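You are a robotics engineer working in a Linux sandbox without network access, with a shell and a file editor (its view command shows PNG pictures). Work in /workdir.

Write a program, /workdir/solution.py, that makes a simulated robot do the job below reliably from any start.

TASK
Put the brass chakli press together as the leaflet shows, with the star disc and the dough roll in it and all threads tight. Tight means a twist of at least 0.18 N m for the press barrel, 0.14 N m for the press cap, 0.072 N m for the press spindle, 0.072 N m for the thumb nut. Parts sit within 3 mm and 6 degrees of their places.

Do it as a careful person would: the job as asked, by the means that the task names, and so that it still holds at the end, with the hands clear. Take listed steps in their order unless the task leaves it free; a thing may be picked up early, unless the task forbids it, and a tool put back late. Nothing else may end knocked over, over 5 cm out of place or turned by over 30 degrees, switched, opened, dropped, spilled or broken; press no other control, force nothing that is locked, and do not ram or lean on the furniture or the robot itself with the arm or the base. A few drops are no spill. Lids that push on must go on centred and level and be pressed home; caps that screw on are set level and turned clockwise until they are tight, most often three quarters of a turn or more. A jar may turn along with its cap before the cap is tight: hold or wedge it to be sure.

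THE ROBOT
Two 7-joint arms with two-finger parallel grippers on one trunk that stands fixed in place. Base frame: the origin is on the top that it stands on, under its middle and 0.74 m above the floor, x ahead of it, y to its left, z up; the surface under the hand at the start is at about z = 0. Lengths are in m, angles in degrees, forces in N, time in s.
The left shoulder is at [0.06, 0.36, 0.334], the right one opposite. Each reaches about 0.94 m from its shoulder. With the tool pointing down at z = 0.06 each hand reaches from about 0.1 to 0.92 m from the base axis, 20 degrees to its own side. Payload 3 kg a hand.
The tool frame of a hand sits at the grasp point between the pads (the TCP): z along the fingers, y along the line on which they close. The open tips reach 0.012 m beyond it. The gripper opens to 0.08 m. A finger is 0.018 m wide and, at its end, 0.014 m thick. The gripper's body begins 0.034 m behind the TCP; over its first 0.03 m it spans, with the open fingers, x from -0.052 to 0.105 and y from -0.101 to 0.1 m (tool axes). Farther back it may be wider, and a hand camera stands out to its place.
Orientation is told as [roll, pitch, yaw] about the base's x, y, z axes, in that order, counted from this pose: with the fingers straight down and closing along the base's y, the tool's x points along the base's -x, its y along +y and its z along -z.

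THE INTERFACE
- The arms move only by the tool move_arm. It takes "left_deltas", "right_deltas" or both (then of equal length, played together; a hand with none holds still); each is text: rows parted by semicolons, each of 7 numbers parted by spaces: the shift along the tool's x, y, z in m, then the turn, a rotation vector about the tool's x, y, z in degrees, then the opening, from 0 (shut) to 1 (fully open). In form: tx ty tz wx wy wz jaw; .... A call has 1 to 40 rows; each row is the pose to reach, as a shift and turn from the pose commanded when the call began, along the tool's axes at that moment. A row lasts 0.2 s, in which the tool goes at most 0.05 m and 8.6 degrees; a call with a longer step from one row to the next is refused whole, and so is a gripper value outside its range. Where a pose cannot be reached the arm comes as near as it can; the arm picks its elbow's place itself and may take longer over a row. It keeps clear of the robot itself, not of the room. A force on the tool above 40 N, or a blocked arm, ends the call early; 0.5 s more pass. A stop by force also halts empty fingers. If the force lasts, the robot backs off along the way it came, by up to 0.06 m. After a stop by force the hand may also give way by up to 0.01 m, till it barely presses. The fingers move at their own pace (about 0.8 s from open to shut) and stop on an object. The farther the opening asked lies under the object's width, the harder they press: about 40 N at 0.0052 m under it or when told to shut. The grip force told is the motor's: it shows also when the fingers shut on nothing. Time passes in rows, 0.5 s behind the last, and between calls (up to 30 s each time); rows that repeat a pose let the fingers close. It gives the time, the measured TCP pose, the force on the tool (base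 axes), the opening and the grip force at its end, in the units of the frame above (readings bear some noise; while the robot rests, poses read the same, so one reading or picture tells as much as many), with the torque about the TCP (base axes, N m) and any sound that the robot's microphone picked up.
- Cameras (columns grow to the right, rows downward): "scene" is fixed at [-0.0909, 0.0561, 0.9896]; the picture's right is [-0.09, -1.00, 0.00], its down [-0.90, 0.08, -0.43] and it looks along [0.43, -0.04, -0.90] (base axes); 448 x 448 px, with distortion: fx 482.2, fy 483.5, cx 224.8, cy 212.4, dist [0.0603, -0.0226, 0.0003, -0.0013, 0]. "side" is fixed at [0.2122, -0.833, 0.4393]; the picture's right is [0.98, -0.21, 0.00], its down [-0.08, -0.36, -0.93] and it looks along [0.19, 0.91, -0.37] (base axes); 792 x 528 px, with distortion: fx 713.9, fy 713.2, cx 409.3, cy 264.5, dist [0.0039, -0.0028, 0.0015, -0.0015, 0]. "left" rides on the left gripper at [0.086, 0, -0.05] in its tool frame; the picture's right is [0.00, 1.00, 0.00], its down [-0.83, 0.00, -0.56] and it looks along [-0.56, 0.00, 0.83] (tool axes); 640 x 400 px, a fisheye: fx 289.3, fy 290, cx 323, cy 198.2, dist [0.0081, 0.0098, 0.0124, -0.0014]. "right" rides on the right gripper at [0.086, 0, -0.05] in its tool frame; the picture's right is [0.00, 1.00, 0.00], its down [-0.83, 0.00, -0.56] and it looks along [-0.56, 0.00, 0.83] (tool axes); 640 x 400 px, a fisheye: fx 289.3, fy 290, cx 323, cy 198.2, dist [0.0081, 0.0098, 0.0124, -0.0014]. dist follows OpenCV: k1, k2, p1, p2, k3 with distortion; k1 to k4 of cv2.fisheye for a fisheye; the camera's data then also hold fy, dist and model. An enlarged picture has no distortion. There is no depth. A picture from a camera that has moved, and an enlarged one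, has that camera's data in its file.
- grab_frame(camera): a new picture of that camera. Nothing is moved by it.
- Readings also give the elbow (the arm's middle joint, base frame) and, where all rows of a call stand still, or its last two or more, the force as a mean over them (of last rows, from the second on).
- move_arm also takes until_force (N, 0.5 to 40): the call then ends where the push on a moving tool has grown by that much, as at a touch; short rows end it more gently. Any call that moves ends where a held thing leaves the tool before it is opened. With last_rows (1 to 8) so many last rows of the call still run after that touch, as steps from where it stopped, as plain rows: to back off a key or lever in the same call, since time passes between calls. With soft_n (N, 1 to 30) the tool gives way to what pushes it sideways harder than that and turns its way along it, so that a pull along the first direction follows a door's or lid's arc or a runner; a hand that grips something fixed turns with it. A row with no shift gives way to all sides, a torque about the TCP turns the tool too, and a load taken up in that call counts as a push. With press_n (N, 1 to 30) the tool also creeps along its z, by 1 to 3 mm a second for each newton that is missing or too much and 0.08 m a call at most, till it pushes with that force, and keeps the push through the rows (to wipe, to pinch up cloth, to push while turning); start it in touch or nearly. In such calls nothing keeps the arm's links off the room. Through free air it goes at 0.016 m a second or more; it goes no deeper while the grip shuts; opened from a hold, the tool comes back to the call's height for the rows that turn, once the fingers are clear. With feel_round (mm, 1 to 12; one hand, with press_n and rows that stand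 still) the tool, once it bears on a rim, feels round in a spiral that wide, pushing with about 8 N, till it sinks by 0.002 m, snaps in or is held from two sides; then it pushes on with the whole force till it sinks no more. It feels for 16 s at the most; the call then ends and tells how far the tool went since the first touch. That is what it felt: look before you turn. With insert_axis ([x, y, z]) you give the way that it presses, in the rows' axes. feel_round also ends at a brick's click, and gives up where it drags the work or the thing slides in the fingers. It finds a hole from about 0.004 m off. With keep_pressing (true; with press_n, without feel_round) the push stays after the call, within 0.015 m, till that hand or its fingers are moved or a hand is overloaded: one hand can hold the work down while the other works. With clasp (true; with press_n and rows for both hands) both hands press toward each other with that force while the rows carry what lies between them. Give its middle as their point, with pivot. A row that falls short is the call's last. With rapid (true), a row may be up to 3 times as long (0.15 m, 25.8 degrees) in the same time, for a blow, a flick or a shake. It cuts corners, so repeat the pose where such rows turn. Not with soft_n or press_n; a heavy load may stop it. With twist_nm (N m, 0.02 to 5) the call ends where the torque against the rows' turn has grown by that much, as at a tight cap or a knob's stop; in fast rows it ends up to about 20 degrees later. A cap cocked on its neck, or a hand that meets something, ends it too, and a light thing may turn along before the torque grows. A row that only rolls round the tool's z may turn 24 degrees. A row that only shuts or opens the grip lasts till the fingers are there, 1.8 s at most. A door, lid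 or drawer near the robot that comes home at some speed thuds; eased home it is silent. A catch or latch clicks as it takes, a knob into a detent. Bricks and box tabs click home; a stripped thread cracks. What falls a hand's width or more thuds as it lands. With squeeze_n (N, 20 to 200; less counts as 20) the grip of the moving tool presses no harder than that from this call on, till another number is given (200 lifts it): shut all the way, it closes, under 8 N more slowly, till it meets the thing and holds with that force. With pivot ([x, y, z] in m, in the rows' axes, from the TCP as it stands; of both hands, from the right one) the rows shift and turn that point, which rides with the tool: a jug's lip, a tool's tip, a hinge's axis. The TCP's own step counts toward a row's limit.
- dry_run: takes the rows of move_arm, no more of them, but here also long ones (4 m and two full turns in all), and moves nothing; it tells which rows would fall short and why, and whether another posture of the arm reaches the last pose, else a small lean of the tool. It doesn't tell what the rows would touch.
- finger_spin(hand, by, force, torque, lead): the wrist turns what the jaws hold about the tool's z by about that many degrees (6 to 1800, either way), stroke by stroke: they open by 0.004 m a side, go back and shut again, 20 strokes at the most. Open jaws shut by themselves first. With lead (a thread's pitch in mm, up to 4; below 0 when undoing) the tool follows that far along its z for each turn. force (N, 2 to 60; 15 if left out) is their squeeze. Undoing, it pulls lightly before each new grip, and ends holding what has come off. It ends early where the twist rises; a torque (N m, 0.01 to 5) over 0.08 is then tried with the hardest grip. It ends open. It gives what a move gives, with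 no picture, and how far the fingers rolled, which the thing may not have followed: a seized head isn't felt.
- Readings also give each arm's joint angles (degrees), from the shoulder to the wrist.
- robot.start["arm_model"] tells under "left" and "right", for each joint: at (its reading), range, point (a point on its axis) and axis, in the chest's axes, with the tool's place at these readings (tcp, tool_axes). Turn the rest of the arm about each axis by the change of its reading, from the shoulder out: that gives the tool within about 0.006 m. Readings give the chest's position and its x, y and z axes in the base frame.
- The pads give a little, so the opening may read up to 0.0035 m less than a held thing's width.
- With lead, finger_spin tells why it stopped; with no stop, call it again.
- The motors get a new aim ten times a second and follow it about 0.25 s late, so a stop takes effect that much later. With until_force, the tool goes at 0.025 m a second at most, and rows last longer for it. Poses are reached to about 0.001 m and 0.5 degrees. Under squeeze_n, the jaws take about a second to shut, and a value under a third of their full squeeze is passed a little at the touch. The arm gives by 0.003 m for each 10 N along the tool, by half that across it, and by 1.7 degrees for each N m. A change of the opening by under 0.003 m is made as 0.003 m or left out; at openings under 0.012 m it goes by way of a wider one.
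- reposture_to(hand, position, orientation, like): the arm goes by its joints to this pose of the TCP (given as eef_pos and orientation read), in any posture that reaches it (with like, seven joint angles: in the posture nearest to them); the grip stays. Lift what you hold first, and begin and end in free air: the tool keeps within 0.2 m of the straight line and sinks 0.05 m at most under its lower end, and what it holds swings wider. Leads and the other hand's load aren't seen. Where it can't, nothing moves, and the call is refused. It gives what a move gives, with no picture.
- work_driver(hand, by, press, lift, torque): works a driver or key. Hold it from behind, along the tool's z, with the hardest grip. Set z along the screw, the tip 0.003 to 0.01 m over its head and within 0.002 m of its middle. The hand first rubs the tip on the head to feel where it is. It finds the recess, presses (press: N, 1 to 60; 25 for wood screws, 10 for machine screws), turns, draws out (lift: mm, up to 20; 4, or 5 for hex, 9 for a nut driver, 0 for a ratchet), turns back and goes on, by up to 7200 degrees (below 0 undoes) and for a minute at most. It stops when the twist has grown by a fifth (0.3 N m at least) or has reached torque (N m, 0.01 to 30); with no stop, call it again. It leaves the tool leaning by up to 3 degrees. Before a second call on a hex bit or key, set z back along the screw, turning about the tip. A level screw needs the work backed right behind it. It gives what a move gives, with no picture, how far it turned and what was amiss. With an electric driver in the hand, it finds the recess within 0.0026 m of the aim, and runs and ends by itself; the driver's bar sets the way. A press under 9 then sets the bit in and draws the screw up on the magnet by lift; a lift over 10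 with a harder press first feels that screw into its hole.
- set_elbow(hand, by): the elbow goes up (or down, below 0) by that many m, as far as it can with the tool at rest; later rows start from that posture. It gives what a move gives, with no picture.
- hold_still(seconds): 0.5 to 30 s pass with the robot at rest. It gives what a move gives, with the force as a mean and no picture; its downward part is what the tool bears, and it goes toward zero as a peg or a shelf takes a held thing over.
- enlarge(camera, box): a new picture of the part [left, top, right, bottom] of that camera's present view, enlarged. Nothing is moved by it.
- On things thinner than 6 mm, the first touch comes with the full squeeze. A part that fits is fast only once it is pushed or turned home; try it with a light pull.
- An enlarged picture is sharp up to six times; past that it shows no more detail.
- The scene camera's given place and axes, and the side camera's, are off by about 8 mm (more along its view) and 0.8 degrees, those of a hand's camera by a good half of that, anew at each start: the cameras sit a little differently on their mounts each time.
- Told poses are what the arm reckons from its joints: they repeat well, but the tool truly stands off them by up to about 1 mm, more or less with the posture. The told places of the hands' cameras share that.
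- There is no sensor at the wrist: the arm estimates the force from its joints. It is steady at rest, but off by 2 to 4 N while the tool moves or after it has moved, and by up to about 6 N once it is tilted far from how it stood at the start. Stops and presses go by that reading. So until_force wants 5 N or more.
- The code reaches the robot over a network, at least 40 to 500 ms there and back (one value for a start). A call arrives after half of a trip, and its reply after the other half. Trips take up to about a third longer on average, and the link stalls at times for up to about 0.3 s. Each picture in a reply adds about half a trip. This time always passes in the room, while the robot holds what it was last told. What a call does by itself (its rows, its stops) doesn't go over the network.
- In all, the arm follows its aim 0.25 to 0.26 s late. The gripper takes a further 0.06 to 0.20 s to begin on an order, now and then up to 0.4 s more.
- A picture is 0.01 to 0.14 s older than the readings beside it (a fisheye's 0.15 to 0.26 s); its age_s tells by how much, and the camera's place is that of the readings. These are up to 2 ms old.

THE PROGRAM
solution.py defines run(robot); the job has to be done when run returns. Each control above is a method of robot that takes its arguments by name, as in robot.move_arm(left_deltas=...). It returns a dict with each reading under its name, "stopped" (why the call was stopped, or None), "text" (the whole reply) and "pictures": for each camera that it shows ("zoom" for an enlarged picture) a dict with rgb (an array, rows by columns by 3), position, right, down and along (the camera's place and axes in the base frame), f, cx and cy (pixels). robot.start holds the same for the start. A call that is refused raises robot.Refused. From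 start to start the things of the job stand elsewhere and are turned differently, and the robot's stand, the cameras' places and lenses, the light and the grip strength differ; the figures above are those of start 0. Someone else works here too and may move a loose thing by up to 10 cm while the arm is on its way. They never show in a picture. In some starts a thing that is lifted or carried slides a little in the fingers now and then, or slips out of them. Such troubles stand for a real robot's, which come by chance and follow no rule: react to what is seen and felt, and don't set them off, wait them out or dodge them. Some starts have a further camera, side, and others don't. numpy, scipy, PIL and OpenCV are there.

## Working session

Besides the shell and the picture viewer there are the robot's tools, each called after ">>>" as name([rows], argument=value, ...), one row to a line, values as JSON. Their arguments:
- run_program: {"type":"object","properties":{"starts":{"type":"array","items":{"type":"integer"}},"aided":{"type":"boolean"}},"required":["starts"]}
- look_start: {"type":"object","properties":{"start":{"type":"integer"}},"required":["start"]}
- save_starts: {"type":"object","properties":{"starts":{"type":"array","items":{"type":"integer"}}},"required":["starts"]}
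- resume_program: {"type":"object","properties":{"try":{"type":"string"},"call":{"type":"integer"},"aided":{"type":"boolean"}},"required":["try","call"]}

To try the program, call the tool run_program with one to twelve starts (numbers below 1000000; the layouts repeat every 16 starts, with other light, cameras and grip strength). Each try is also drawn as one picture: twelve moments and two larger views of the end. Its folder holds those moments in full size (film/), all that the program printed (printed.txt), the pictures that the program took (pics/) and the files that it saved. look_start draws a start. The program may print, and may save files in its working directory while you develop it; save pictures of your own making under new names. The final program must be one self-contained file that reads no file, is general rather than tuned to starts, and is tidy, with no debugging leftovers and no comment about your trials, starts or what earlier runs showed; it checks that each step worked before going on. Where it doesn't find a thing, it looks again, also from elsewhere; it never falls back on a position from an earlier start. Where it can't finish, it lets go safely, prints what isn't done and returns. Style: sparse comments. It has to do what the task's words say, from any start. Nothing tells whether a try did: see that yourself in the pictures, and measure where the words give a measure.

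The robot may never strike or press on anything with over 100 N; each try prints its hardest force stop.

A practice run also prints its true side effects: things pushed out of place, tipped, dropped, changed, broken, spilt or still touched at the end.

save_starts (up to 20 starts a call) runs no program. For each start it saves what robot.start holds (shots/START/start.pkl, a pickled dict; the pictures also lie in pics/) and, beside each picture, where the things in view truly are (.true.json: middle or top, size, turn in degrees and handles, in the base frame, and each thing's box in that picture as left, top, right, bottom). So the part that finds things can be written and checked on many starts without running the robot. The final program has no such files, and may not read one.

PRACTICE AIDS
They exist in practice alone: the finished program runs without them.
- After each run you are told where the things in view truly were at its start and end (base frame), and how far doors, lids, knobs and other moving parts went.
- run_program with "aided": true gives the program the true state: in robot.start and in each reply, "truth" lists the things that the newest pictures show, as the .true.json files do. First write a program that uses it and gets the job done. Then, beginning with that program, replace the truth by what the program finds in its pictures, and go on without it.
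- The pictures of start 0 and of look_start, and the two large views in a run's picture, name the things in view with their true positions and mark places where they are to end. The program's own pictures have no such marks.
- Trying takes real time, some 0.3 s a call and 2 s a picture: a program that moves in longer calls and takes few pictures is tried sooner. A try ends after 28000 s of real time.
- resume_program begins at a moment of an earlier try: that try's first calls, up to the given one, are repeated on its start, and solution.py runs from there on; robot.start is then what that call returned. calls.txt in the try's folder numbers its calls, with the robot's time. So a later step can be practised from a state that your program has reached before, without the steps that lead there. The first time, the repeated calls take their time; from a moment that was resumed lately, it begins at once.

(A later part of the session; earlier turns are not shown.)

```bash
cd /workdir && cat src/a_geom.py src/b_arm.py src/c_hand.py
```

```text
"""Puts the brass chakli press together with two arms and their wrist cameras."""
import contextlib
from dataclasses import dataclass, field, replace

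import cv2
import numpy as np
from scipy.spatial.transform import Rotation

MM = 0.001
EX, EY, EZ = np.eye(3)
HANDS = ("left", "right")
TOOL_DOWN = np.diag([-1.0, 1.0, -1.0])


class Trouble(Exception):
    """A step went wrong in a way that a new look and a new attempt may mend."""


# ---------------------------------------------------------------- geometry

def unit(v):
    v = np.asarray(v, float)
    return v / np.maximum(np.linalg.norm(v, axis=-1, keepdims=True), 1e-12)


def norm(v):
    return np.linalg.norm(v, axis=-1)


def pose(position=(0, 0, 0), axes=np.eye(3)):
    t = np.eye(4)
    t[:3, :3], t[:3, 3] = axes, position
    return t


def turn(axis, degrees):
    return pose(axes=Rotation.from_rotvec(unit(axis) * np.radians(degrees)).as_matrix())


def shift(x=0.0, y=0.0, z=0.0):
    return pose((x, y, z))


def twist(six):
    return pose(six[:3], Rotation.from_rotvec(six[3:]).as_matrix())


def inverse(t):
    return pose(-t[:3, :3].T @ t[:3, 3], t[:3, :3].T)


def apply(t, points):
    return np.asarray(points) @ t[:3, :3].T + t[:3, 3]


def angle(a, b):
    return np.degrees(np.arccos(np.clip(np.sum(unit(a) * unit(b), axis=-1), -1, 1)))


def rotvec(axes):
    return Rotation.from_matrix(axes).as_rotvec()


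def frame(position, z, x_hint=EX):
    z = unit(z)
    y = np.cross(z, x_hint)
    y = unit(y if norm(y) > 1e-3 else np.cross(z, EY + 0.3 * EZ))
    return pose(position, np.column_stack([np.cross(y, z), y, z]))


def blend(a, b, share):
    axes = a[:3, :3] @ Rotation.from_rotvec(share * rotvec(a[:3, :3].T @ b[:3, :3])).as_matrix()
    return pose(a[:3, 3] + share * (b[:3, 3] - a[:3, 3]), axes)


def pointing_down(position, yaw):
    return pose(position) @ turn(EZ, yaw) @ pose(axes=TOOL_DOWN)


def heading(t):
    return np.degrees(np.arctan2(t[1, 0], t[0, 0]))


def lean(t):
    return angle(t[:3, 2], EZ)


def ring_of(count, radius, z=0.0):
    a = np.linspace(0, 2 * np.pi, count, endpoint=False)
    return np.column_stack([radius * np.cos(a), radius * np.sin(a), np.full(count, z)])


def wrap(degrees, period=360.0):
    return (degrees + period / 2) % period - period / 2


# ---------------------------------------------------------------- the arm

class Kinematics:
    """One arm, from the model that the robot tells. Works on stacks of postures (degrees)."""

    def __init__(self, model, chest):
        self.zero = np.array(model["at"])
        self.low, self.high = np.array(model["range"]).T
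        self.axes = unit(np.array(model["axis"]) @ chest[:3, :3].T)
        self.points = apply(chest, model["point"])
        tool_axes = Rotation.from_matrix(np.array(model["tool_axes"]).T).as_matrix()
        self.tool = chest @ pose(model["tcp"], tool_axes)
        self.cross = np.array([np.cross(np.eye(3), a) for a in self.axes])
        self.shoulder = self.points[1]
        self.column = np.array([(*self.shoulder[:2], z, 0.078) for z in np.arange(0.0, 0.36, 0.04)])
        self.easy = np.array([0.0, 0.0, 0.0, 125.0, 0.0, 55.0, -45.0])
        self.weights = np.array([0.5, 0.6, 1.0, 0.3, 1.0, 0.6, 0.15])
        self.link_of, self.centres, self.radii = self._link_balls()

    def _link_balls(self):
        shoulder, upper, elbow, wrist = self.points[1:5]
        forearm = self.axes[4] * np.sign(self.axes[4] @ (wrist - elbow))
        balls = [(0, shoulder + s * self.axes[1], 0.055) for s in (-0.075, 0.075)]
        balls += [(2, shoulder + s * (upper - shoulder), 0.065) for s in (0.4, 0.7, 1.0)]
        balls += [(3, elbow + s * self.axes[3], 0.06) for s in (-0.05, 0.05)]
        balls += [(4, wrist - s * forearm, 0.06) for s in (0.38, 0.3, 0.22)]
        balls += [(4, wrist - s * forearm - d * np.sign(shoulder[1]) * self.axes[5], 0.05)
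                  for s in (0.14, 0.07, 0.0) for d in (0.0, 0.07)]
        balls += [(5, apply(self.tool, (0, 0, -z)), 0.05) for z in (0.145, 0.19, 0.24)]
        balls += [(5, (wrist + apply(self.tool, (0, 0, -0.207))) / 2, 0.055)]
        return tuple(np.array(column) for column in zip(*balls))

    def links(self, q):
        moved, out = np.tile(np.eye(4), (len(q), 1, 1)), []
        for k, a in enumerate(np.radians(q - self.zero).T):
            r = (np.eye(3) + np.sin(a)[:, None, None] * self.cross[k]
                 + (1 - np.cos(a))[:, None, None] * (self.cross[k] @ self.cross[k]))
            step = np.zeros_like(moved)
            step[:, :3, :3], step[:, :3, 3], step[:, 3, 3] = r, self.points[k] - r @ self.points[k], 1
            moved = moved @ step
            out.append(moved)
        return np.stack(out, axis=1)

    def forward(self, q):
        return self.links(np.atleast_2d(q))[:, 6] @ self.tool

    def balls(self, q):
        links = self.links(np.atleast_2d(q))[:, self.link_of]
        return np.einsum("nkij,kj->nki", links[..., :3, :3], self.centres) + links[..., :3, 3]

    def margin(self, q):
        return np.minimum(q - self.low, self.high - q)

    def strain(self, q):
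        near_limit = np.maximum(0, 1 - self.margin(q) / 25)
        return np.sum(self.weights * ((q - self.easy) / 90) ** 2 + 4 * near_limit ** 2, axis=-1)

    def solve(self, goals, q, relax=0.0, rounds=12):
        """Damped least squares; with relax the spare freedom is used to ease the posture."""
        q = np.array(q, float)
        for k in range(rounds + 1):
            links = self.links(q)
            tool = links[:, 6] @ self.tool
            miss = np.hstack([goals[:, :3, 3] - tool[:, :3, 3],
                              0.3 * rotvec(goals[:, :3, :3] @ tool[:, :3, :3].transpose(0, 2, 1))])
            if k == rounds:
                return q, norm(miss) < 0.5 * MM
            axes = np.einsum("nkij,kj->nki", links[..., :3, :3], self.axes)
            points = np.einsum("nkij,kj->nki", links[..., :3, :3], self.points) + links[..., :3, 3]
            jac = np.concatenate([np.cross(axes, tool[:, None, :3, 3] - points), 0.3 * axes], axis=2)
            pull = np.zeros_like(q)
            if np.any(relax) and k < rounds - 5:
                slope = (2 * self.weights * (q - self.easy) / 90 ** 2
                         + 8 / 25 * np.maximum(0, 1 - (self.high - q) / 25)
                         - 8 / 25 * np.maximum(0, 1 - (q - self.low) / 25))
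                pull = -np.reshape(relax, (-1, 1)) * np.clip(8 * slope, -0.12, 0.12)
            miss = miss - np.einsum("nki,nk->ni", jac, pull)
            gram = jac.transpose(0, 2, 1) @ jac + 2e-4 * np.eye(6)
            step = pull + (jac @ np.linalg.solve(gram, miss[..., None]))[..., 0]
            step /= np.maximum(1, np.abs(step).max(axis=1, keepdims=True) / 0.45)
            q = np.clip(q + np.degrees(step), self.low + 1, self.high - 1)

    def postures(self, goals):
        """For each goal several postures (goal, choice, joint) and their strain, inf where it fails."""
        goals = np.asarray(goals)
        toward = goals[:, :3, 3] - 0.15 * goals[:, :3, 2] - self.shoulder
        bearing = np.degrees(np.arctan2(toward[:, 1], toward[:, 0])) * np.sign(self.axes[0, 2])
        kinds = [(0, 0, 0, 0), (-50, -30, 60, 50), (50, -30, -60, -50), (20, 20, -20, 90), (-20, 20, 20, -90),
                 (-25, 45, 45, -45), (25, 45, -45, 45)]
        relax = np.tile([1, 1, 1, 1, 1, 0, 0], len(goals))
        seeds = np.tile(self.easy, (len(goals), len(kinds), 1))
        seeds[:, :, [0, 1, 2, 4]] = kinds
        seeds[:, :, 0] += bearing[:, None]
        seeds, goals = seeds.reshape(-1, 7), np.repeat(goals, len(kinds), axis=0)
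        for rounds in (6, 34):
            local = self.forward(seeds)[:, :3, :3].transpose(0, 2, 1) @ goals[:, :3, :3]
            roll = np.degrees(np.arctan2(local[:, 1, 0] - local[:, 0, 1], local[:, 0, 0] + local[:, 1, 1]))
            seeds[:, 6] = self.easy[6] + wrap(seeds[:, 6] + roll * self.roll_sign - self.easy[6])
            seeds, reached = self.solve(goals, seeds, relax, rounds)
        strain = np.where(reached & (self.margin(seeds).min(axis=1) > 3), self.strain(seeds), np.inf)
        return seeds.reshape(-1, len(kinds), 7), strain.reshape(-1, len(kinds))

    @property
    def roll_sign(self):
        return np.sign(self.axes[6] @ self.tool[:3, 2])


LENS = pose((0.086, 0, -0.05), np.column_stack([EY, unit((-0.8275, 0, -0.5615)), unit((-0.5615, 0, 0.8275))]))
FULL_GAP = 0.08
PARKED = np.array([20.0, -45.0, 0.0, 105.0, 0.0, 120.0, -45.0])


@dataclass
class View:
    """An undistorted picture with the tool's pose; the hand knows how its camera sits."""
    rgb: np.ndarray
    f: float
    centre: np.ndarray
    hand: "Hand"
    tool: np.ndarray
    gap: float
    shades: np.ndarray
    others: list = field(default_factory=list)
    maps: dict = field(default_factory=dict)

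    @property
    def camera(self):
        return self.tool @ LENS @ self.hand.mount

    def project(self, points, camera=None):
        local = apply(inverse(self.camera if camera is None else camera), points)
        return self.centre + self.f * local[..., :2] / np.maximum(local[..., 2:], 1e-4)

    def inside(self, pixels, border=0):
        size = np.array(self.rgb.shape[1::-1])
        return np.all((pixels >= border) & (pixels <= size - 1 - border), axis=-1)

    def from_tool(self):
        back = inverse(self.tool)
        return replace(self, tool=np.eye(4), shades=self.shades[:0], others=[t.moved(back) for t in self.others])


class Hand:
    """One arm with its gripper and camera. All hands share the newest readings."""

    def __init__(self, robot, name, readings):
        self.robot, self.name, self.readings = robot, name, readings
        start = robot.start
        chest = pose(start["chest position"], np.array(start["chest axes"]).T)
        self.arm = Kinematics(start["arm_model"][name], chest)
        self.lens = {key: start["pictures"][name][key] for key in ("f", "cx", "cy")}
        self.picture_size = np.array(start["pictures"][name]["rgb"].shape[1::-1])
        self.side = np.sign(self.arm.shoulder[1])
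        self.mount = np.eye(4)
        self.colours = None
        self.opening = min(FULL_GAP, self.gap)
        self.load = None
        self.sunk = 0.0
        self.other = None

    def read(self, key):
        return np.array(self.readings[f"{self.name}_{key}"], float)

    @property
    def tool(self):
        axes = Rotation.from_euler("xyz", self.read("orientation"), degrees=True).as_matrix()
        return pose(self.read("eef_pos"), axes @ TOOL_DOWN)

    @property
    def joints(self):
        return self.read("joint angles")

    @property
    def winding(self):
        """How far the wrist is rolled clockwise from the middle of its range."""
        return (self.joints[6] - self.arm.easy[6]) * self.arm.roll_sign

    def wound(self, winding):
        return np.append(self.joints[:6], self.arm.easy[6] + winding * self.arm.roll_sign)

    @property
    def yaw(self):
        return heading(self.tool @ pose(axes=TOOL_DOWN))

    @property
    def held(self):
        return self.load.moved(self.tool)

    @property
    def gap(self):
        return float(self.read("finger_gap"))

    @property
    def roll_torque(self):
        return float(self.read("wrist_torque") @ self.tool[:3, 2])

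    def call(self, control, **arguments):
        try:
            reply = getattr(self.robot, control)(**arguments)
        except self.robot.Refused as refusal:
            raise Trouble(f"{control} was refused: {refusal}") from refusal
        gap = self.gap
        if "time" in reply:
            self.readings.update(reply)
        if self.load and (self.gap < gap - 0.004 or "left the tool" in (reply.get("stopped") or "")):
            name, self.load = self.load.shape.name, None
            raise Trouble(f"the {name} slipped out of the hand")
        return reply

    def text(self, steps):
        rows = [(*t[:3, 3], *np.degrees(rotvec(t[:3, :3])), self.opening / FULL_GAP) for t in steps]
        return {f"{self.name}_deltas": "; ".join(" ".join(f"{v:.5f}" for v in row) for row in rows)}

    def rows(self, steps, **options):
        """Runs steps given in the tool's own frame; tells why they were stopped, if they were."""
        return self.call("move_arm", **self.text(steps), **options)["stopped"]

    def step(self, change, pace=0.025, spin=7.0, **options):
        degrees = np.degrees(norm(rotvec(change[:3, :3])))
        count = int(np.clip(np.ceil(max(norm(change[:3, 3]) / pace, degrees / spin)), 1, 40))
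        return self.rows([blend(np.eye(4), change, k / count) for k in range(1, count + 1)], **options)

    def move(self, goal, **options):
        return self.step(inverse(self.tool) @ goal, **options)

    def creep(self, goal, force=8.0):
        """Goes straight to the goal, mending its course on the way; tells whether a touch stopped it."""
        for short, pace in ((9 * MM, 5 * MM), (3 * MM, 2 * MM), (0.0, 1.5 * MM)):
            way = goal[:3, 3] - self.tool[:3, 3]
            if short == 0 or norm(way) > short + 2 * MM:
                if self.move(pose(-short * unit(way)) @ goal, pace=pace, spin=2.0, until_force=force):
                    return True
        return False

    def roll(self, degrees, spin=20.0):
        count = int(np.clip(np.ceil(abs(degrees) / spin), 1, 40))
        return self.rows([turn(EZ, degrees * k / count) for k in range(1, count + 1)])

    def strain(self, steps, push):
        """Runs steps under a push along the tool, giving way sideways so that nothing is tipped."""
        self.sunk = push * 0.4 * MM
        stopped = self.rows(steps, press_n=push, soft_n=2)
        if stopped:
            raise Trouble(f"the {self.name} hand was stopped: {stopped}")

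    def rest(self, seconds=0.5):
        self.call("hold_still", seconds=seconds)

    def jaws(self, opening):
        self.opening = float(np.clip(opening, 0, FULL_GAP))
        self.rows([np.eye(4)])

    def grasp(self, width, opening=0.0):
        self.jaws(opening)
        if self.gap > width:
            self.rest()
        if abs(self.gap - width + 0.001) > 0.004:
            raise Trouble(f"the {self.name} hand missed its grip")

    def release(self, spare):
        """Opens the jaws; after a push the arm's aim lies too deep, so it is drawn back as well."""
        self.load = None
        self.jaws(self.gap + spare)
        if self.sunk:
            self.rows([shift(z=-self.sunk - 1 * MM)])
            self.sunk = 0.0

    def repose(self, joints):
        """Goes straight by the joints, in parts where the tool would swing wide."""
        tools = self.arm.forward(np.linspace(self.joints, joints, 21))
        places, goal = tools[:, :3, 3], tools[-1]
        astray = norm(places - np.linspace(places[0], places[-1], 21)).max()
        if astray > 0.16 or places[:, 2].min() < places[[0, -1], 2].min() - 0.035:
            self.repose((self.joints + joints) / 2)
            return self.repose(joints)
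        angles = Rotation.from_matrix(goal[:3, :3] @ TOOL_DOWN).as_euler("xyz", degrees=True)
        reply = self.call("reposture_to", hand=self.name, position=goal[:3, 3].tolist(),
                          orientation=angles.tolist(), like=np.asarray(joints).tolist())
        if reply["stopped"]:
            raise Trouble(f"the {self.name} arm was stopped: {reply['stopped']}")

    def look(self, points, margin, others=()):
        """Takes an enlarged picture of some points and a margin round them."""
        local = apply(inverse(self.tool @ LENS @ self.mount), np.atleast_2d(points))
        pixels = self.lens["f"] * np.arctan2(norm(local[:, :2]), local[:, 2])[:, None] * unit(local[:, :2])
        extra = self.lens["f"] * np.arctan2(margin, norm(local))[:, None]
        low, high = (pixels - extra).min(axis=0), (pixels + extra).max(axis=0)
        middle = (low + high) / 2 + (self.lens["cx"], self.lens["cy"])
        half = np.clip((high - low).max() / 2, 45, self.picture_size[1] / 2)
        middle = np.clip(middle, half, self.picture_size - half)
        box = [int(v) for v in (*(middle - half), *(middle + half))]
        shot = self.call("enlarge", camera=self.name, box=box)["pictures"]["zoom"]
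        shades = np.vstack([hand.bulk(hand.joints) for hand in (self, self.other)])
        others = [*others, self.held] if self.load else list(others)
        return View(shot["rgb"], shot["f"], np.array([shot["cx"], shot["cy"]]), self, self.tool, self.gap, shades, others)

    def bulk(self, joints):
        return np.vstack([np.column_stack([self.arm.balls(joints)[0], self.arm.radii]), self.arm.column])
```

```bash
cd /workdir && cat src/d_shapes.py src/e_vision.py
```

```text
# ---------------------------------------------------------------- the things

def lathe(*profile, x=0.0, sides=60):
    """A convex turned piece from (radius, height) pairs in mm."""
    a = np.linspace(0, 2 * np.pi, sides, endpoint=False)
    rings = [np.column_stack([x + r * np.cos(a), r * np.sin(a), np.full(sides, z)]) for r, z in profile]
    return np.vstack(rings) * MM, True


def slab(corners, low, high, rounding=0.0):
    a = np.linspace(0, 2 * np.pi, 24 if rounding else 1, endpoint=False)
    rim = (np.array(corners)[:, None] + rounding * np.column_stack([np.cos(a), np.sin(a)])).reshape(-1, 2)
    rim = cv2.convexHull(rim.astype(np.float32))[:, 0]
    return np.vstack([np.column_stack([rim, np.full(len(rim), z)]) for z in (low, high)]) * MM, False


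def oblong(x, y):
    return [(x, y), (-x, y), (-x, -y), (x, -y)]


class Shape:
    """A union of convex pieces. Its origin is the middle of its foot and z is its axis.

    With bright, only so many of the pieces have a colour whose edge can be told.
    """

    def __init__(self, name, pieces, middle, bore=(), tint="brass", turned=True, members=(), bright=None):
        self.name, self.tint, self.turned, self.solids = name, tint, turned, pieces
        self.members, self.bright = (self, *members), bright
        self.pieces = [points for points, _ in pieces]
        self.bore = [points for points, _ in bore]
        self.points = np.vstack(self.pieces)
        self.middle = np.array(middle) * MM
        self.height = self.points[:, 2].max()
        self.reach = norm(self.points - self.middle).max()
        self.blocks = [((p.max(0) + p.min(0)) / 2, (p.max(0) - p.min(0)) / 2, is_round) for p, is_round in pieces]

    def distance(self, points):
        nearest = np.inf
        for centre, half, is_round in self.blocks:
            d = np.abs(points - centre)
            if is_round:
                d, half = np.stack([np.hypot(d[..., 0], d[..., 1]), d[..., 2]], axis=-1), half[1:]
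            d = d - half
            nearest = np.minimum(nearest, norm(np.maximum(d, 0)) + np.minimum(d.max(axis=-1), 0))
        return nearest

    def rests(self):
        """The poses in which it lies still on the plane z = 0, with its middle over the origin."""
        found = []
        tilts = np.arange(0.0, 360.0, 1.0)
        heights = np.array([-apply(turn(EX, t), self.points - self.middle)[:, 2].min() for t in tilts])
        for k, tilt in enumerate(tilts):
            around = heights[np.arange(k - 8, k + 9) % len(tilts)]
            if heights[k] <= around.min() and min(around[0], around[-1]) > heights[k] + 0.05 * MM:
                if tilt <= 180 or not self.turned:
                    found.append(shift(z=heights[k]) @ turn(EX, tilt) @ pose(-self.middle))
        return found


RING = Shape("ring", [lathe((28.4, 0), (29, 0.6), (29, 13.4), (28.4, 14))], (0, 0, 6),
             bore=[lathe((19, 0)), lathe((19, 3)), lathe((25.5, 13.5))])
RING_FACE = Shape("ring", [lathe((29, 13.4), (28.4, 14))], (0, 0, 6), bore=[lathe((19, 3))], tint="lit",
                  members=[RING])
DISC = Shape("star disc", [lathe((24, 0), (24, 2))], (0, 0, 1))
FULL_RING = Shape("ring", RING.solids, (0, 0, 6), members=[RING, DISC])
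SPARE = Shape("spare disc", DISC.solids, (0, 0, 1))
BARREL = Shape("barrel", [lathe((24.6, 0), (25, 8), (25, 82), (24.6, 90))], (0, 0, 45))
BORE = 22 * MM
DOUGH = Shape("dough roll", [lathe((17.5, 0), (19.5, 2.6), (20.4, 25), (19.5, 47.3), (17.8, 49.6))],
              (0, 0, 25), tint="dough")
PISTON = Shape("piston", [lathe((21.5, 0), (21.5, 2.4), (7, 4)), lathe((7, 4), (7, 31.5), (6, 32.5), sides=36)],
               (0, 0, 8.5))
CAP = Shape("cap", [lathe((29, 0), (29, 11.5), (27.5, 13)), lathe((11, 13), (11, 27), sides=36)], (0, 0, 11))
SPINDLE_HEAD = [lathe((9, 70), (9, 82), sides=36), lathe((4.96, 82), (4.96, 94), sides=24),
                lathe((3, 94), (3, 101), (2, 102.5), sides=24)]
SPINDLE = Shape("spindle", [lathe((4.9, 0), (4.9, 70), sides=24), *SPINDLE_HEAD], (0, 0, 56))
KNOB_PIECE = lathe((6, 8), (8.3, 13.5), (9, 37), (8.3, 40.5), (6, 43), x=60, sides=36)
CRANK = Shape("crank", [slab([(x, side * y) for side in (-1, 1) for x, y in ((-5, 6.4), (11, 6), (62, 2.4))], 0, 8, 5),
                        lathe((9.9, 8), (9.9, 11.2), (9.1, 12), sides=36), KNOB_PIECE], (28, 0, 7),
              turned=False, bright=2)
KNOB = Shape("knob", [KNOB_PIECE], (60, 0, 25), members=[CRANK])
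NUT = Shape("thumb nut", [lathe((8, 0), (8, 4.2), sides=36), lathe((11.5, 4.2), (11.5, 12.8), (8.9, 17), sides=36)],
            (0, 0, 9.5))

BOARD = Shape("board", [slab(oblong(100, 95), 0, 8, 15)], (0, 0, 4), tint="white", turned=False)
HOLDER = Shape("holder", [lathe((17, 0), (15, 36))], (0, 0, 18), tint="white")
PEDESTAL = Shape("pedestal", [lathe((14, 0), (14, 14))], (0, 0, 7), tint="white")
LEAFLET = Shape("leaflet", [(np.array([(x, y, z) for y in (-0.21, 0.21)
                                       for x, z in ((0, 0), (0.193, 0), (0.19, 0.265))]), False)],
                (96, 0, 0), tint="white", turned=False)
LEAFLET_SLOPE = unit((-0.265, 0, 0.187))


def stack(parts):
    """One shape for parts that stand on a common axis, given with the heights of their feet."""
    solids = [(points + (0, 0, height), is_round) for shape, height in parts
              for points, is_round in shape.solids[:shape.bright]]
    top = max(points[:, 2].max() for points, _ in solids)
    shapes = [shape for shape, _ in parts]
    return Shape("press", solids, (0, 0, top / 2 / MM), turned=CRANK not in shapes, members=[*shapes, DISC, DOUGH, PISTON])


@dataclass(eq=False)
class Thing:
    shape: Shape
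    where: np.ndarray
    quality: float = 0.0

    @property
    def middle(self):
        return apply(self.where, self.shape.middle)

    @property
    def points(self):
        return apply(self.where, self.shape.points)

    @property
    def top(self):
        return self.points[:, 2].max()

    def moved(self, change):
        return replace(self, where=change @ self.where)

    def spun(self, degrees):
        return replace(self, where=self.where @ turn(EZ, degrees))

    def turned(self, axis, degrees):
        return self.moved(pose(self.middle) @ turn(axis, degrees) @ pose(-self.middle))

    def distance(self, points):
        local = apply(inverse(self.where), points)
        d = self.shape.distance(local)
        return np.maximum(d, local @ LEAFLET_SLOPE) if self.shape is LEAFLET else d


# ---------------------------------------------------------------- seeing

def ramp(x, low, high):
    return np.clip((x - low) / (high - low), 0, 1)


def hues(rgb):
    """Yellowness, which wood and white share and brass exceeds, and depth of colour."""
    red, green, blue = np.moveaxis(np.log(cv2.GaussianBlur(rgb.astype(np.float32), (0, 0), 0.7) + 5), -1, 0)
    return 2 * green - red - blue, red - blue


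def learn_colours(hand, views):
    upper = np.vstack([v.rgb[:len(v.rgb) * 3 // 5] for v in views])
    yellow, deep = (h[upper.max(axis=2) > 35] for h in hues(upper))
    bright = upper.min(axis=2)[upper.max(axis=2) > 35]
    white = np.median(deep[bright > np.percentile(bright, 93)])
    hand.colours = np.median(yellow), white, np.percentile(deep[deep > white + 0.3], 70)


def likeness(view, tint):
    """For each pixel, how much it looks like brass, dough, the crank's knob or a white board."""
    if not view.maps:
        plain, white, wood = view.hand.colours
        yellow, deep = hues(view.rgb)
        yellow, glare = yellow - plain, view.rgb[..., :2].min(axis=2) > 247
        brass = np.maximum(ramp(yellow, 0.12, 0.4), ramp(deep - wood, 0.3, 0.6) * ramp(yellow, -0.45, -0.3))
        brass[glare] = np.maximum(brass[glare], 0.6)
        knob = ramp(-cv2.GaussianBlur(yellow, (0, 0), 1.2), 0.1, 0.22) * ramp(deep - white, 0.25, 0.45)
        glow = view.rgb[..., 1] - view.rgb[..., 2].astype(np.float32)
        maps = {"lit": ramp(glow, 0, np.median(glow[brass > 0.9]) + 1 if brass.max() > 0.9 else 80),
                "brass": brass, "dough": ramp(yellow, 0.08, 0.3), "crank": np.maximum(brass, knob), "knob": knob,
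                "white": ramp(deep - white, 0.36, 0.14) * (1 - brass), "deep": ramp(deep - white, 0, 2.55)}
        view.maps.update({key: np.uint8(255 * value) for key, value in maps.items()})
    return view.maps[tint]


def sample(picture, pixels):
    flat = np.clip(pixels, -1e4, 1e4).astype(np.float32).reshape(-1, 2)
    padded = np.zeros((-(-len(flat) // 256) * 256 + 256, 2), np.float32)
    padded[:len(flat)] = flat
    values = cv2.remap(picture, padded.reshape(-1, 256, 2), None, cv2.INTER_LINEAR, borderMode=cv2.BORDER_REPLICATE)
    return values.reshape(len(padded), -1)[:len(flat)].reshape(pixels.shape[:-1] + picture.shape[2:]) / np.float32(255)


def hand_boxes(gap):
    """The fingers and the palm, as boxes (low corner, high corner) in the tool's frame."""
    boxes = [((-0.034, -0.103, -0.11), (0.034, 0.103, -0.0335))]
    for x, y, z in (((0.0098, (-0.001, 0.0145), (-0.009, 0.0125))), (0.0105, (0.002, 0.021), (-0.02, -0.005)),
                    (0.0115, (0.0, 0.028), (-0.036, -0.018))):
        boxes += [((-x, gap / 2 + y[0], z[0]), (x, gap / 2 + y[1], z[1])),
                  ((-x, -gap / 2 - y[1], z[0]), (x, -gap / 2 - y[0], z[1]))]
    return np.array(boxes)


def pierces(eye, points, boxes):
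    rays = points - eye
    slowness = 1 / np.where(np.abs(rays) < 1e-9, 1e-9, rays)
    hit = np.zeros(len(points), bool)
    for low, high in boxes:
        a, b = (low - eye) * slowness, (high - eye) * slowness
        enter, leave = np.minimum(a, b).max(axis=1), np.maximum(a, b).min(axis=1)
        hit |= (enter < leave) & (leave > 0) & (enter < 1)
    return hit


def hidden(view, points):
    """Which points the robot itself hides from a view."""
    eye = view.camera[:3, 3]
    to_tool = inverse(view.tool)
    hit = pierces(apply(to_tool, eye), apply(to_tool, points), hand_boxes(view.gap))
    length = norm(points - eye)
    rays = (points - eye) / length[:, None]
    centres, radii = view.shades[:, :3] - eye, view.shades[:, 3]
    ahead = (centres @ view.camera[:3, 2] > 0) & (norm(centres) > radii)
    for centre, radius in zip(centres[ahead], radii[ahead]):
        along = rays @ centre
        hit |= (along > 0) & (along < length) & (centre @ centre - along ** 2 < radius ** 2)
    return hit


def hull(points, view, camera):
    pixels = view.project(points, camera)
    order = cv2.convexHull(pixels.astype(np.float32), returnPoints=False)[:, 0]
    order = np.append(order, order[0])
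    sides = np.diff(pixels[order], axis=0)
    return points[order], pixels[order][:-1], unit(sides[:, ::-1] * (1, -1)), norm(sides)


def outside(pixels, corners, normals):
    return (pixels @ normals.T - np.sum(corners * normals, axis=1)).max(axis=1)


def masks(view, shape):
    """The silhouettes of the other known things, against which no edge can be told."""
    pieces = [apply(t.where, piece) for t in view.others if t.shape not in shape.members for piece in t.shape.pieces]
    return [hull(piece, view, view.camera)[1:3] for piece in pieces
            if np.all((piece - view.camera[:3, 3]) @ view.camera[:3, 2] > 0.01)
            and view.inside(view.project(piece), -len(view.rgb) // 4).any()]


def outline(shape, where, view, camera, count, covers=()):
    """Points on the visible silhouette of a shape, their pixels and outward normals."""
    solids = [hull(apply(where, piece), view, camera) for piece in shape.pieces]
    bores = [hull(apply(where, loop), view, camera) for loop in shape.bore]
    spacing = max(sum(h[3].sum() for h in solids) / count, 1.0)
    found = []
    for group, sign in ((solids, 1), (bores, -1)):
        for own in group[:shape.bright]:
            corners, _, normals, lengths = own
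            ends = np.cumsum(lengths)
            along = np.arange(min(spacing, ends[-1]) / 2, ends[-1], spacing)
            k = np.searchsorted(ends, along)
            points = corners[k + 1] + ((ends[k] - along) / lengths[k])[:, None] * (corners[k] - corners[k + 1])
            pixels = view.project(points, camera)
            keep = view.inside(pixels, 4)
            for other in group:
                if other is not own:
                    keep &= sign * outside(pixels + 0.3 * sign * normals[k], *other[1:3]) > 0
            found.append(np.hstack([points, pixels, sign * normals[k]])[keep])
    found = np.vstack(found)
    for cover in covers:
        found = found[outside(found[:, 3:5], *cover) > 2]
    found = found[~hidden(view, found[:, :3]) & ((found[:, :3] - camera[:3, 3]) @ camera[:3, 2] > 0.02)]
    return found[:, :3], found[:, 3:5], found[:, 5:]


def find_edges(view, tint, pixels, normals, reach):
    """Along each normal: how far out the thing's edge lies, in pixels, and how clear it is."""
    stride = max(reach / 10, 0.7)
    width = 3
    offsets = stride * np.arange(-np.ceil(reach / stride) - width + 0.5, np.ceil(reach / stride) + width)
    profile = sample(likeness(view, tint), pixels[:, None] + offsets[:, None] * normals[:, None])
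    total = np.pad(np.cumsum(profile, axis=1), ((0, 0), (1, 0)))
    drop = (2 * total[:, width:-width] - total[:, :-2 * width] - total[:, 2 * width:]) / width
    places = offsets[width - 1:-width] + stride / 2
    best = np.argmax(drop * np.exp(-0.4 * (places / reach) ** 2), axis=1)
    rows = np.arange(len(pixels))
    edge, clarity = places[best], ramp(drop[rows, best], 0.15, 0.55)
    if stride < 1.5:
        fine = np.arange(-4, 4.1, 0.5)
        colours = sample(view.rgb, pixels[:, None] + (edge[:, None] + fine)[..., None] * normals[:, None])
        slope = norm(colours[:, 3:] - colours[:, :-3])
        middles = (fine[3:] + fine[:-3]) / 2
        peak = np.argmax(slope * np.exp(-0.5 * (middles / 1.8) ** 2), axis=1)
        near = np.abs(middles - middles[peak][:, None]) < 1.1
        weight = near * np.maximum(slope - 0.5 * slope[rows, peak][:, None], 0) + 1e-9
        edge = edge + weight @ middles / weight.sum(axis=1)
        clarity = clarity * (0.25 + 0.75 * ramp(slope[rows, peak], 0.015, 0.06))
    return edge, clarity


def fit(thing, views, reaches, slack=(0.03, 30.0), wobble=0.3 * MM, count=120, calibrate=False):
    """Moves a thing till its outline meets the edges in all views.

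    slack tells how far it may shift (m) and turn (degrees), in all or for each of the base's axes;
    wobble how far each camera may stand off its told place. With calibrate, the mount moves too.
    """
    shape, where = thing.shape, thing.where
    covers = [masks(view, shape) for view in views]
    sigma = np.concatenate([np.broadcast_to(slack[0], 3), np.radians(np.broadcast_to(slack[1], 3)),
                            np.full(3, 0.008), np.full(3, 0.015), np.full(3 * len(views), wobble)])
    if not calibrate:
        sigma[6:12] = 1e-8
    moved = np.zeros(len(sigma))
    support = seen = 0.0
    for reach in reaches:
        middle = apply(where, shape.middle)
        rows, misses, weights, scales, allowed = [], [], [], [], []
        for k, view in enumerate(views):
            camera = pose(moved[12 + 3 * k:15 + 3 * k]) @ view.camera
            scale = view.f / norm(middle - camera[:3, 3])
            points, pixels, normals = outline(shape, where, view, camera, count, covers[k])
            if len(points) < 5:
                continue
            span = max(reach * scale, 2.5)
            miss, clarity = find_edges(view, shape.tint, pixels, normals, span)
            local = apply(inverse(camera), points)
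            pull = view.f / local[:, 2:] * np.column_stack([normals, -np.sum(normals * local[:, :2], 1) / local[:, 2]])
            world = pull @ camera[:3, :3].T
            row = np.zeros((len(points), len(sigma)))
            push = -world @ camera[:3, :3]
            row[:, :12] = np.hstack([world, np.cross(points - middle, world),
                                     push, np.cross(local, push)])
            row[:, 12 + 3 * k:15 + 3 * k] = -world
            rows.append(row), misses.append(miss), weights.append(clarity)
            scales.append(np.full(len(points), max(0.3 * span, 0.8)))
            allowed.append(np.full(len(points), max(0.5 * span, 0.6 * MM * scale, 1.3)))
        if not rows:
            return Thing(shape, where, 0.0)
        rows, misses, weights, scales = (np.concatenate(part) for part in (rows, misses, weights, scales))
        rows, step = rows * sigma, np.zeros(len(sigma))
        for tightness in (2.0, 1.0, 0.7):
            agree = 1 / (1 + ((misses - rows @ step) / (tightness * scales)) ** 2) ** 2
            weighted = rows.T * (weights * agree * 40 / count / scales ** 2)
            step = np.linalg.solve(weighted @ rows + np.eye(len(sigma)), weighted @ misses - moved / sigma)
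        support = np.sum((weights > 0.2) * (np.abs(misses - rows @ step) < np.concatenate(allowed)))
        seen = len(misses)
        step *= sigma
        moved += step
        where = pose(middle) @ twist(step[:6]) @ pose(-middle) @ where
        if calibrate:
            views[0].hand.mount = views[0].hand.mount @ twist(step[6:12])
    return Thing(shape, where, support / max(seen, 0.3 * count))


COARSE = np.array([9, 7, 5, 4, 3, 2, 1.5]) * MM
FINE = np.array([4, 3, 2, 1.4, 1, 0.7, 0.5, 0.4]) * MM


def open_centre(disc, views):
    """How much of a disc's middle is cut out."""
    a = np.linspace(0, 2 * np.pi, 16, endpoint=False)
    spots = apply(disc.where, [(r * np.cos(b), r * np.sin(b), DISC.height / 2) for r in (2 * MM, 4 * MM) for b in a])
    values = [sample(likeness(v, "brass"), v.project(spots)).mean() for v in views
              if v.inside(v.project(spots)).all() and not hidden(v, spots).any()]
    return 1 - np.median(values) if values else 0.0


def bead_lead(barrel, views):
    """By how many times the shading is rougher at the barrel's upper end, where the bead belongs."""
    roughness = np.full(2, 0.003)
    for view in views:
        eye = apply(inverse(barrel.where), view.camera[:3, 3])
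        around = np.arctan2(eye[1], eye[0]) + np.radians(np.arange(-50, 51, 4))[:, None]
        band = np.arange(10.5, 21, 0.5)
        for end, heights in enumerate((band, 90 - band)):
            spots = np.stack(np.broadcast_arrays(25 * np.cos(around), 25 * np.sin(around), heights), axis=-1) * MM
            shade = sample(cv2.GaussianBlur(view.rgb, (0, 0), 1), view.project(apply(barrel.where, spots)))
            shade = cv2.blur(np.log(shade.sum(axis=-1) + 0.05), (1, 5))
            roughness[end] += np.median(np.abs(shade[:, 4:] - 2 * shade[:, 2:-2] + shade[:, :-4]).mean(axis=1))
    return roughness[1] / roughness[0]


def contrast(view, starts, ends):
    """How clearly the picture changes across each of some straight edges."""
    a, b = view.project(starts), view.project(ends)
    along = a[..., None, :] + np.linspace(0.1, 0.9, 12)[:, None] * (b - a)[..., None, :]
    width = max(1.5, 0.25 * MM * view.f / norm(np.mean(starts.reshape(-1, 3), axis=0) - view.camera[:3, 3]))
    across = width * unit((b - a)[..., ::-1] * (1, -1))[..., None, :]
    near, far = (np.log(sample(view.rgb, along + side * across) + 0.03) for side in (-1, 1))
    return np.sqrt(norm((near - far).mean(axis=-2)))


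def rim_height(views, mouth, radius, heights):
    """The height at which a round edge shows best down the barrel, whose mouth is at the given point."""
    offsets = np.vstack([np.zeros(3), ring_of(6, 0.8 * MM), ring_of(8, 1.5 * MM)])
    rims = np.array([ring_of(16, radius, z) for z in heights])[:, None] + offsets[:, None] + mouth * (1, 1, 0)
    score = 0
    for view in views:
        eye = view.camera[:3, 3]
        crossing = eye + (rims - eye) * (mouth[2] - eye[2]) / (rims[..., 2:] - eye[2])
        shown = norm(crossing - mouth) < BORE - 1 * MM
        shown &= np.roll(shown, 1, axis=2)
        edges = contrast(view, rims, np.roll(rims, 1, axis=2))
        score = score + np.sum(edges * shown, axis=2) / np.maximum(shown.sum(axis=2), 5)
    return heights[score.max(axis=1).argmax()]


def find_star(views, centre):
    """The middle of the star's hole near the ring's centre, or None."""
    across = np.arange(-12, 12.1, 0.5)
    spots = centre + MM * np.stack(np.meshgrid(across, across, np.arange(2.0, 18.0, 0.5)), axis=-1).reshape(-1, 3)
    score = 0
    for view in views:
        brass, size = likeness(view, "brass"), view.f * MM / norm(centre - view.camera[:3, 3])
        wide, narrow = (sample(cv2.GaussianBlur(brass, (0, 0), s * size), view.project(spots)) for s in (7, 3.5))
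        score = score + (wide - narrow) / len(views)
    best = spots[score.argmax()]
    around = np.mean([sample(likeness(v, "brass"), v.project(best + ring_of(24, 0.013))) for v in views])
    return best if score.max() > 0.15 and around > 0.6 else None
```

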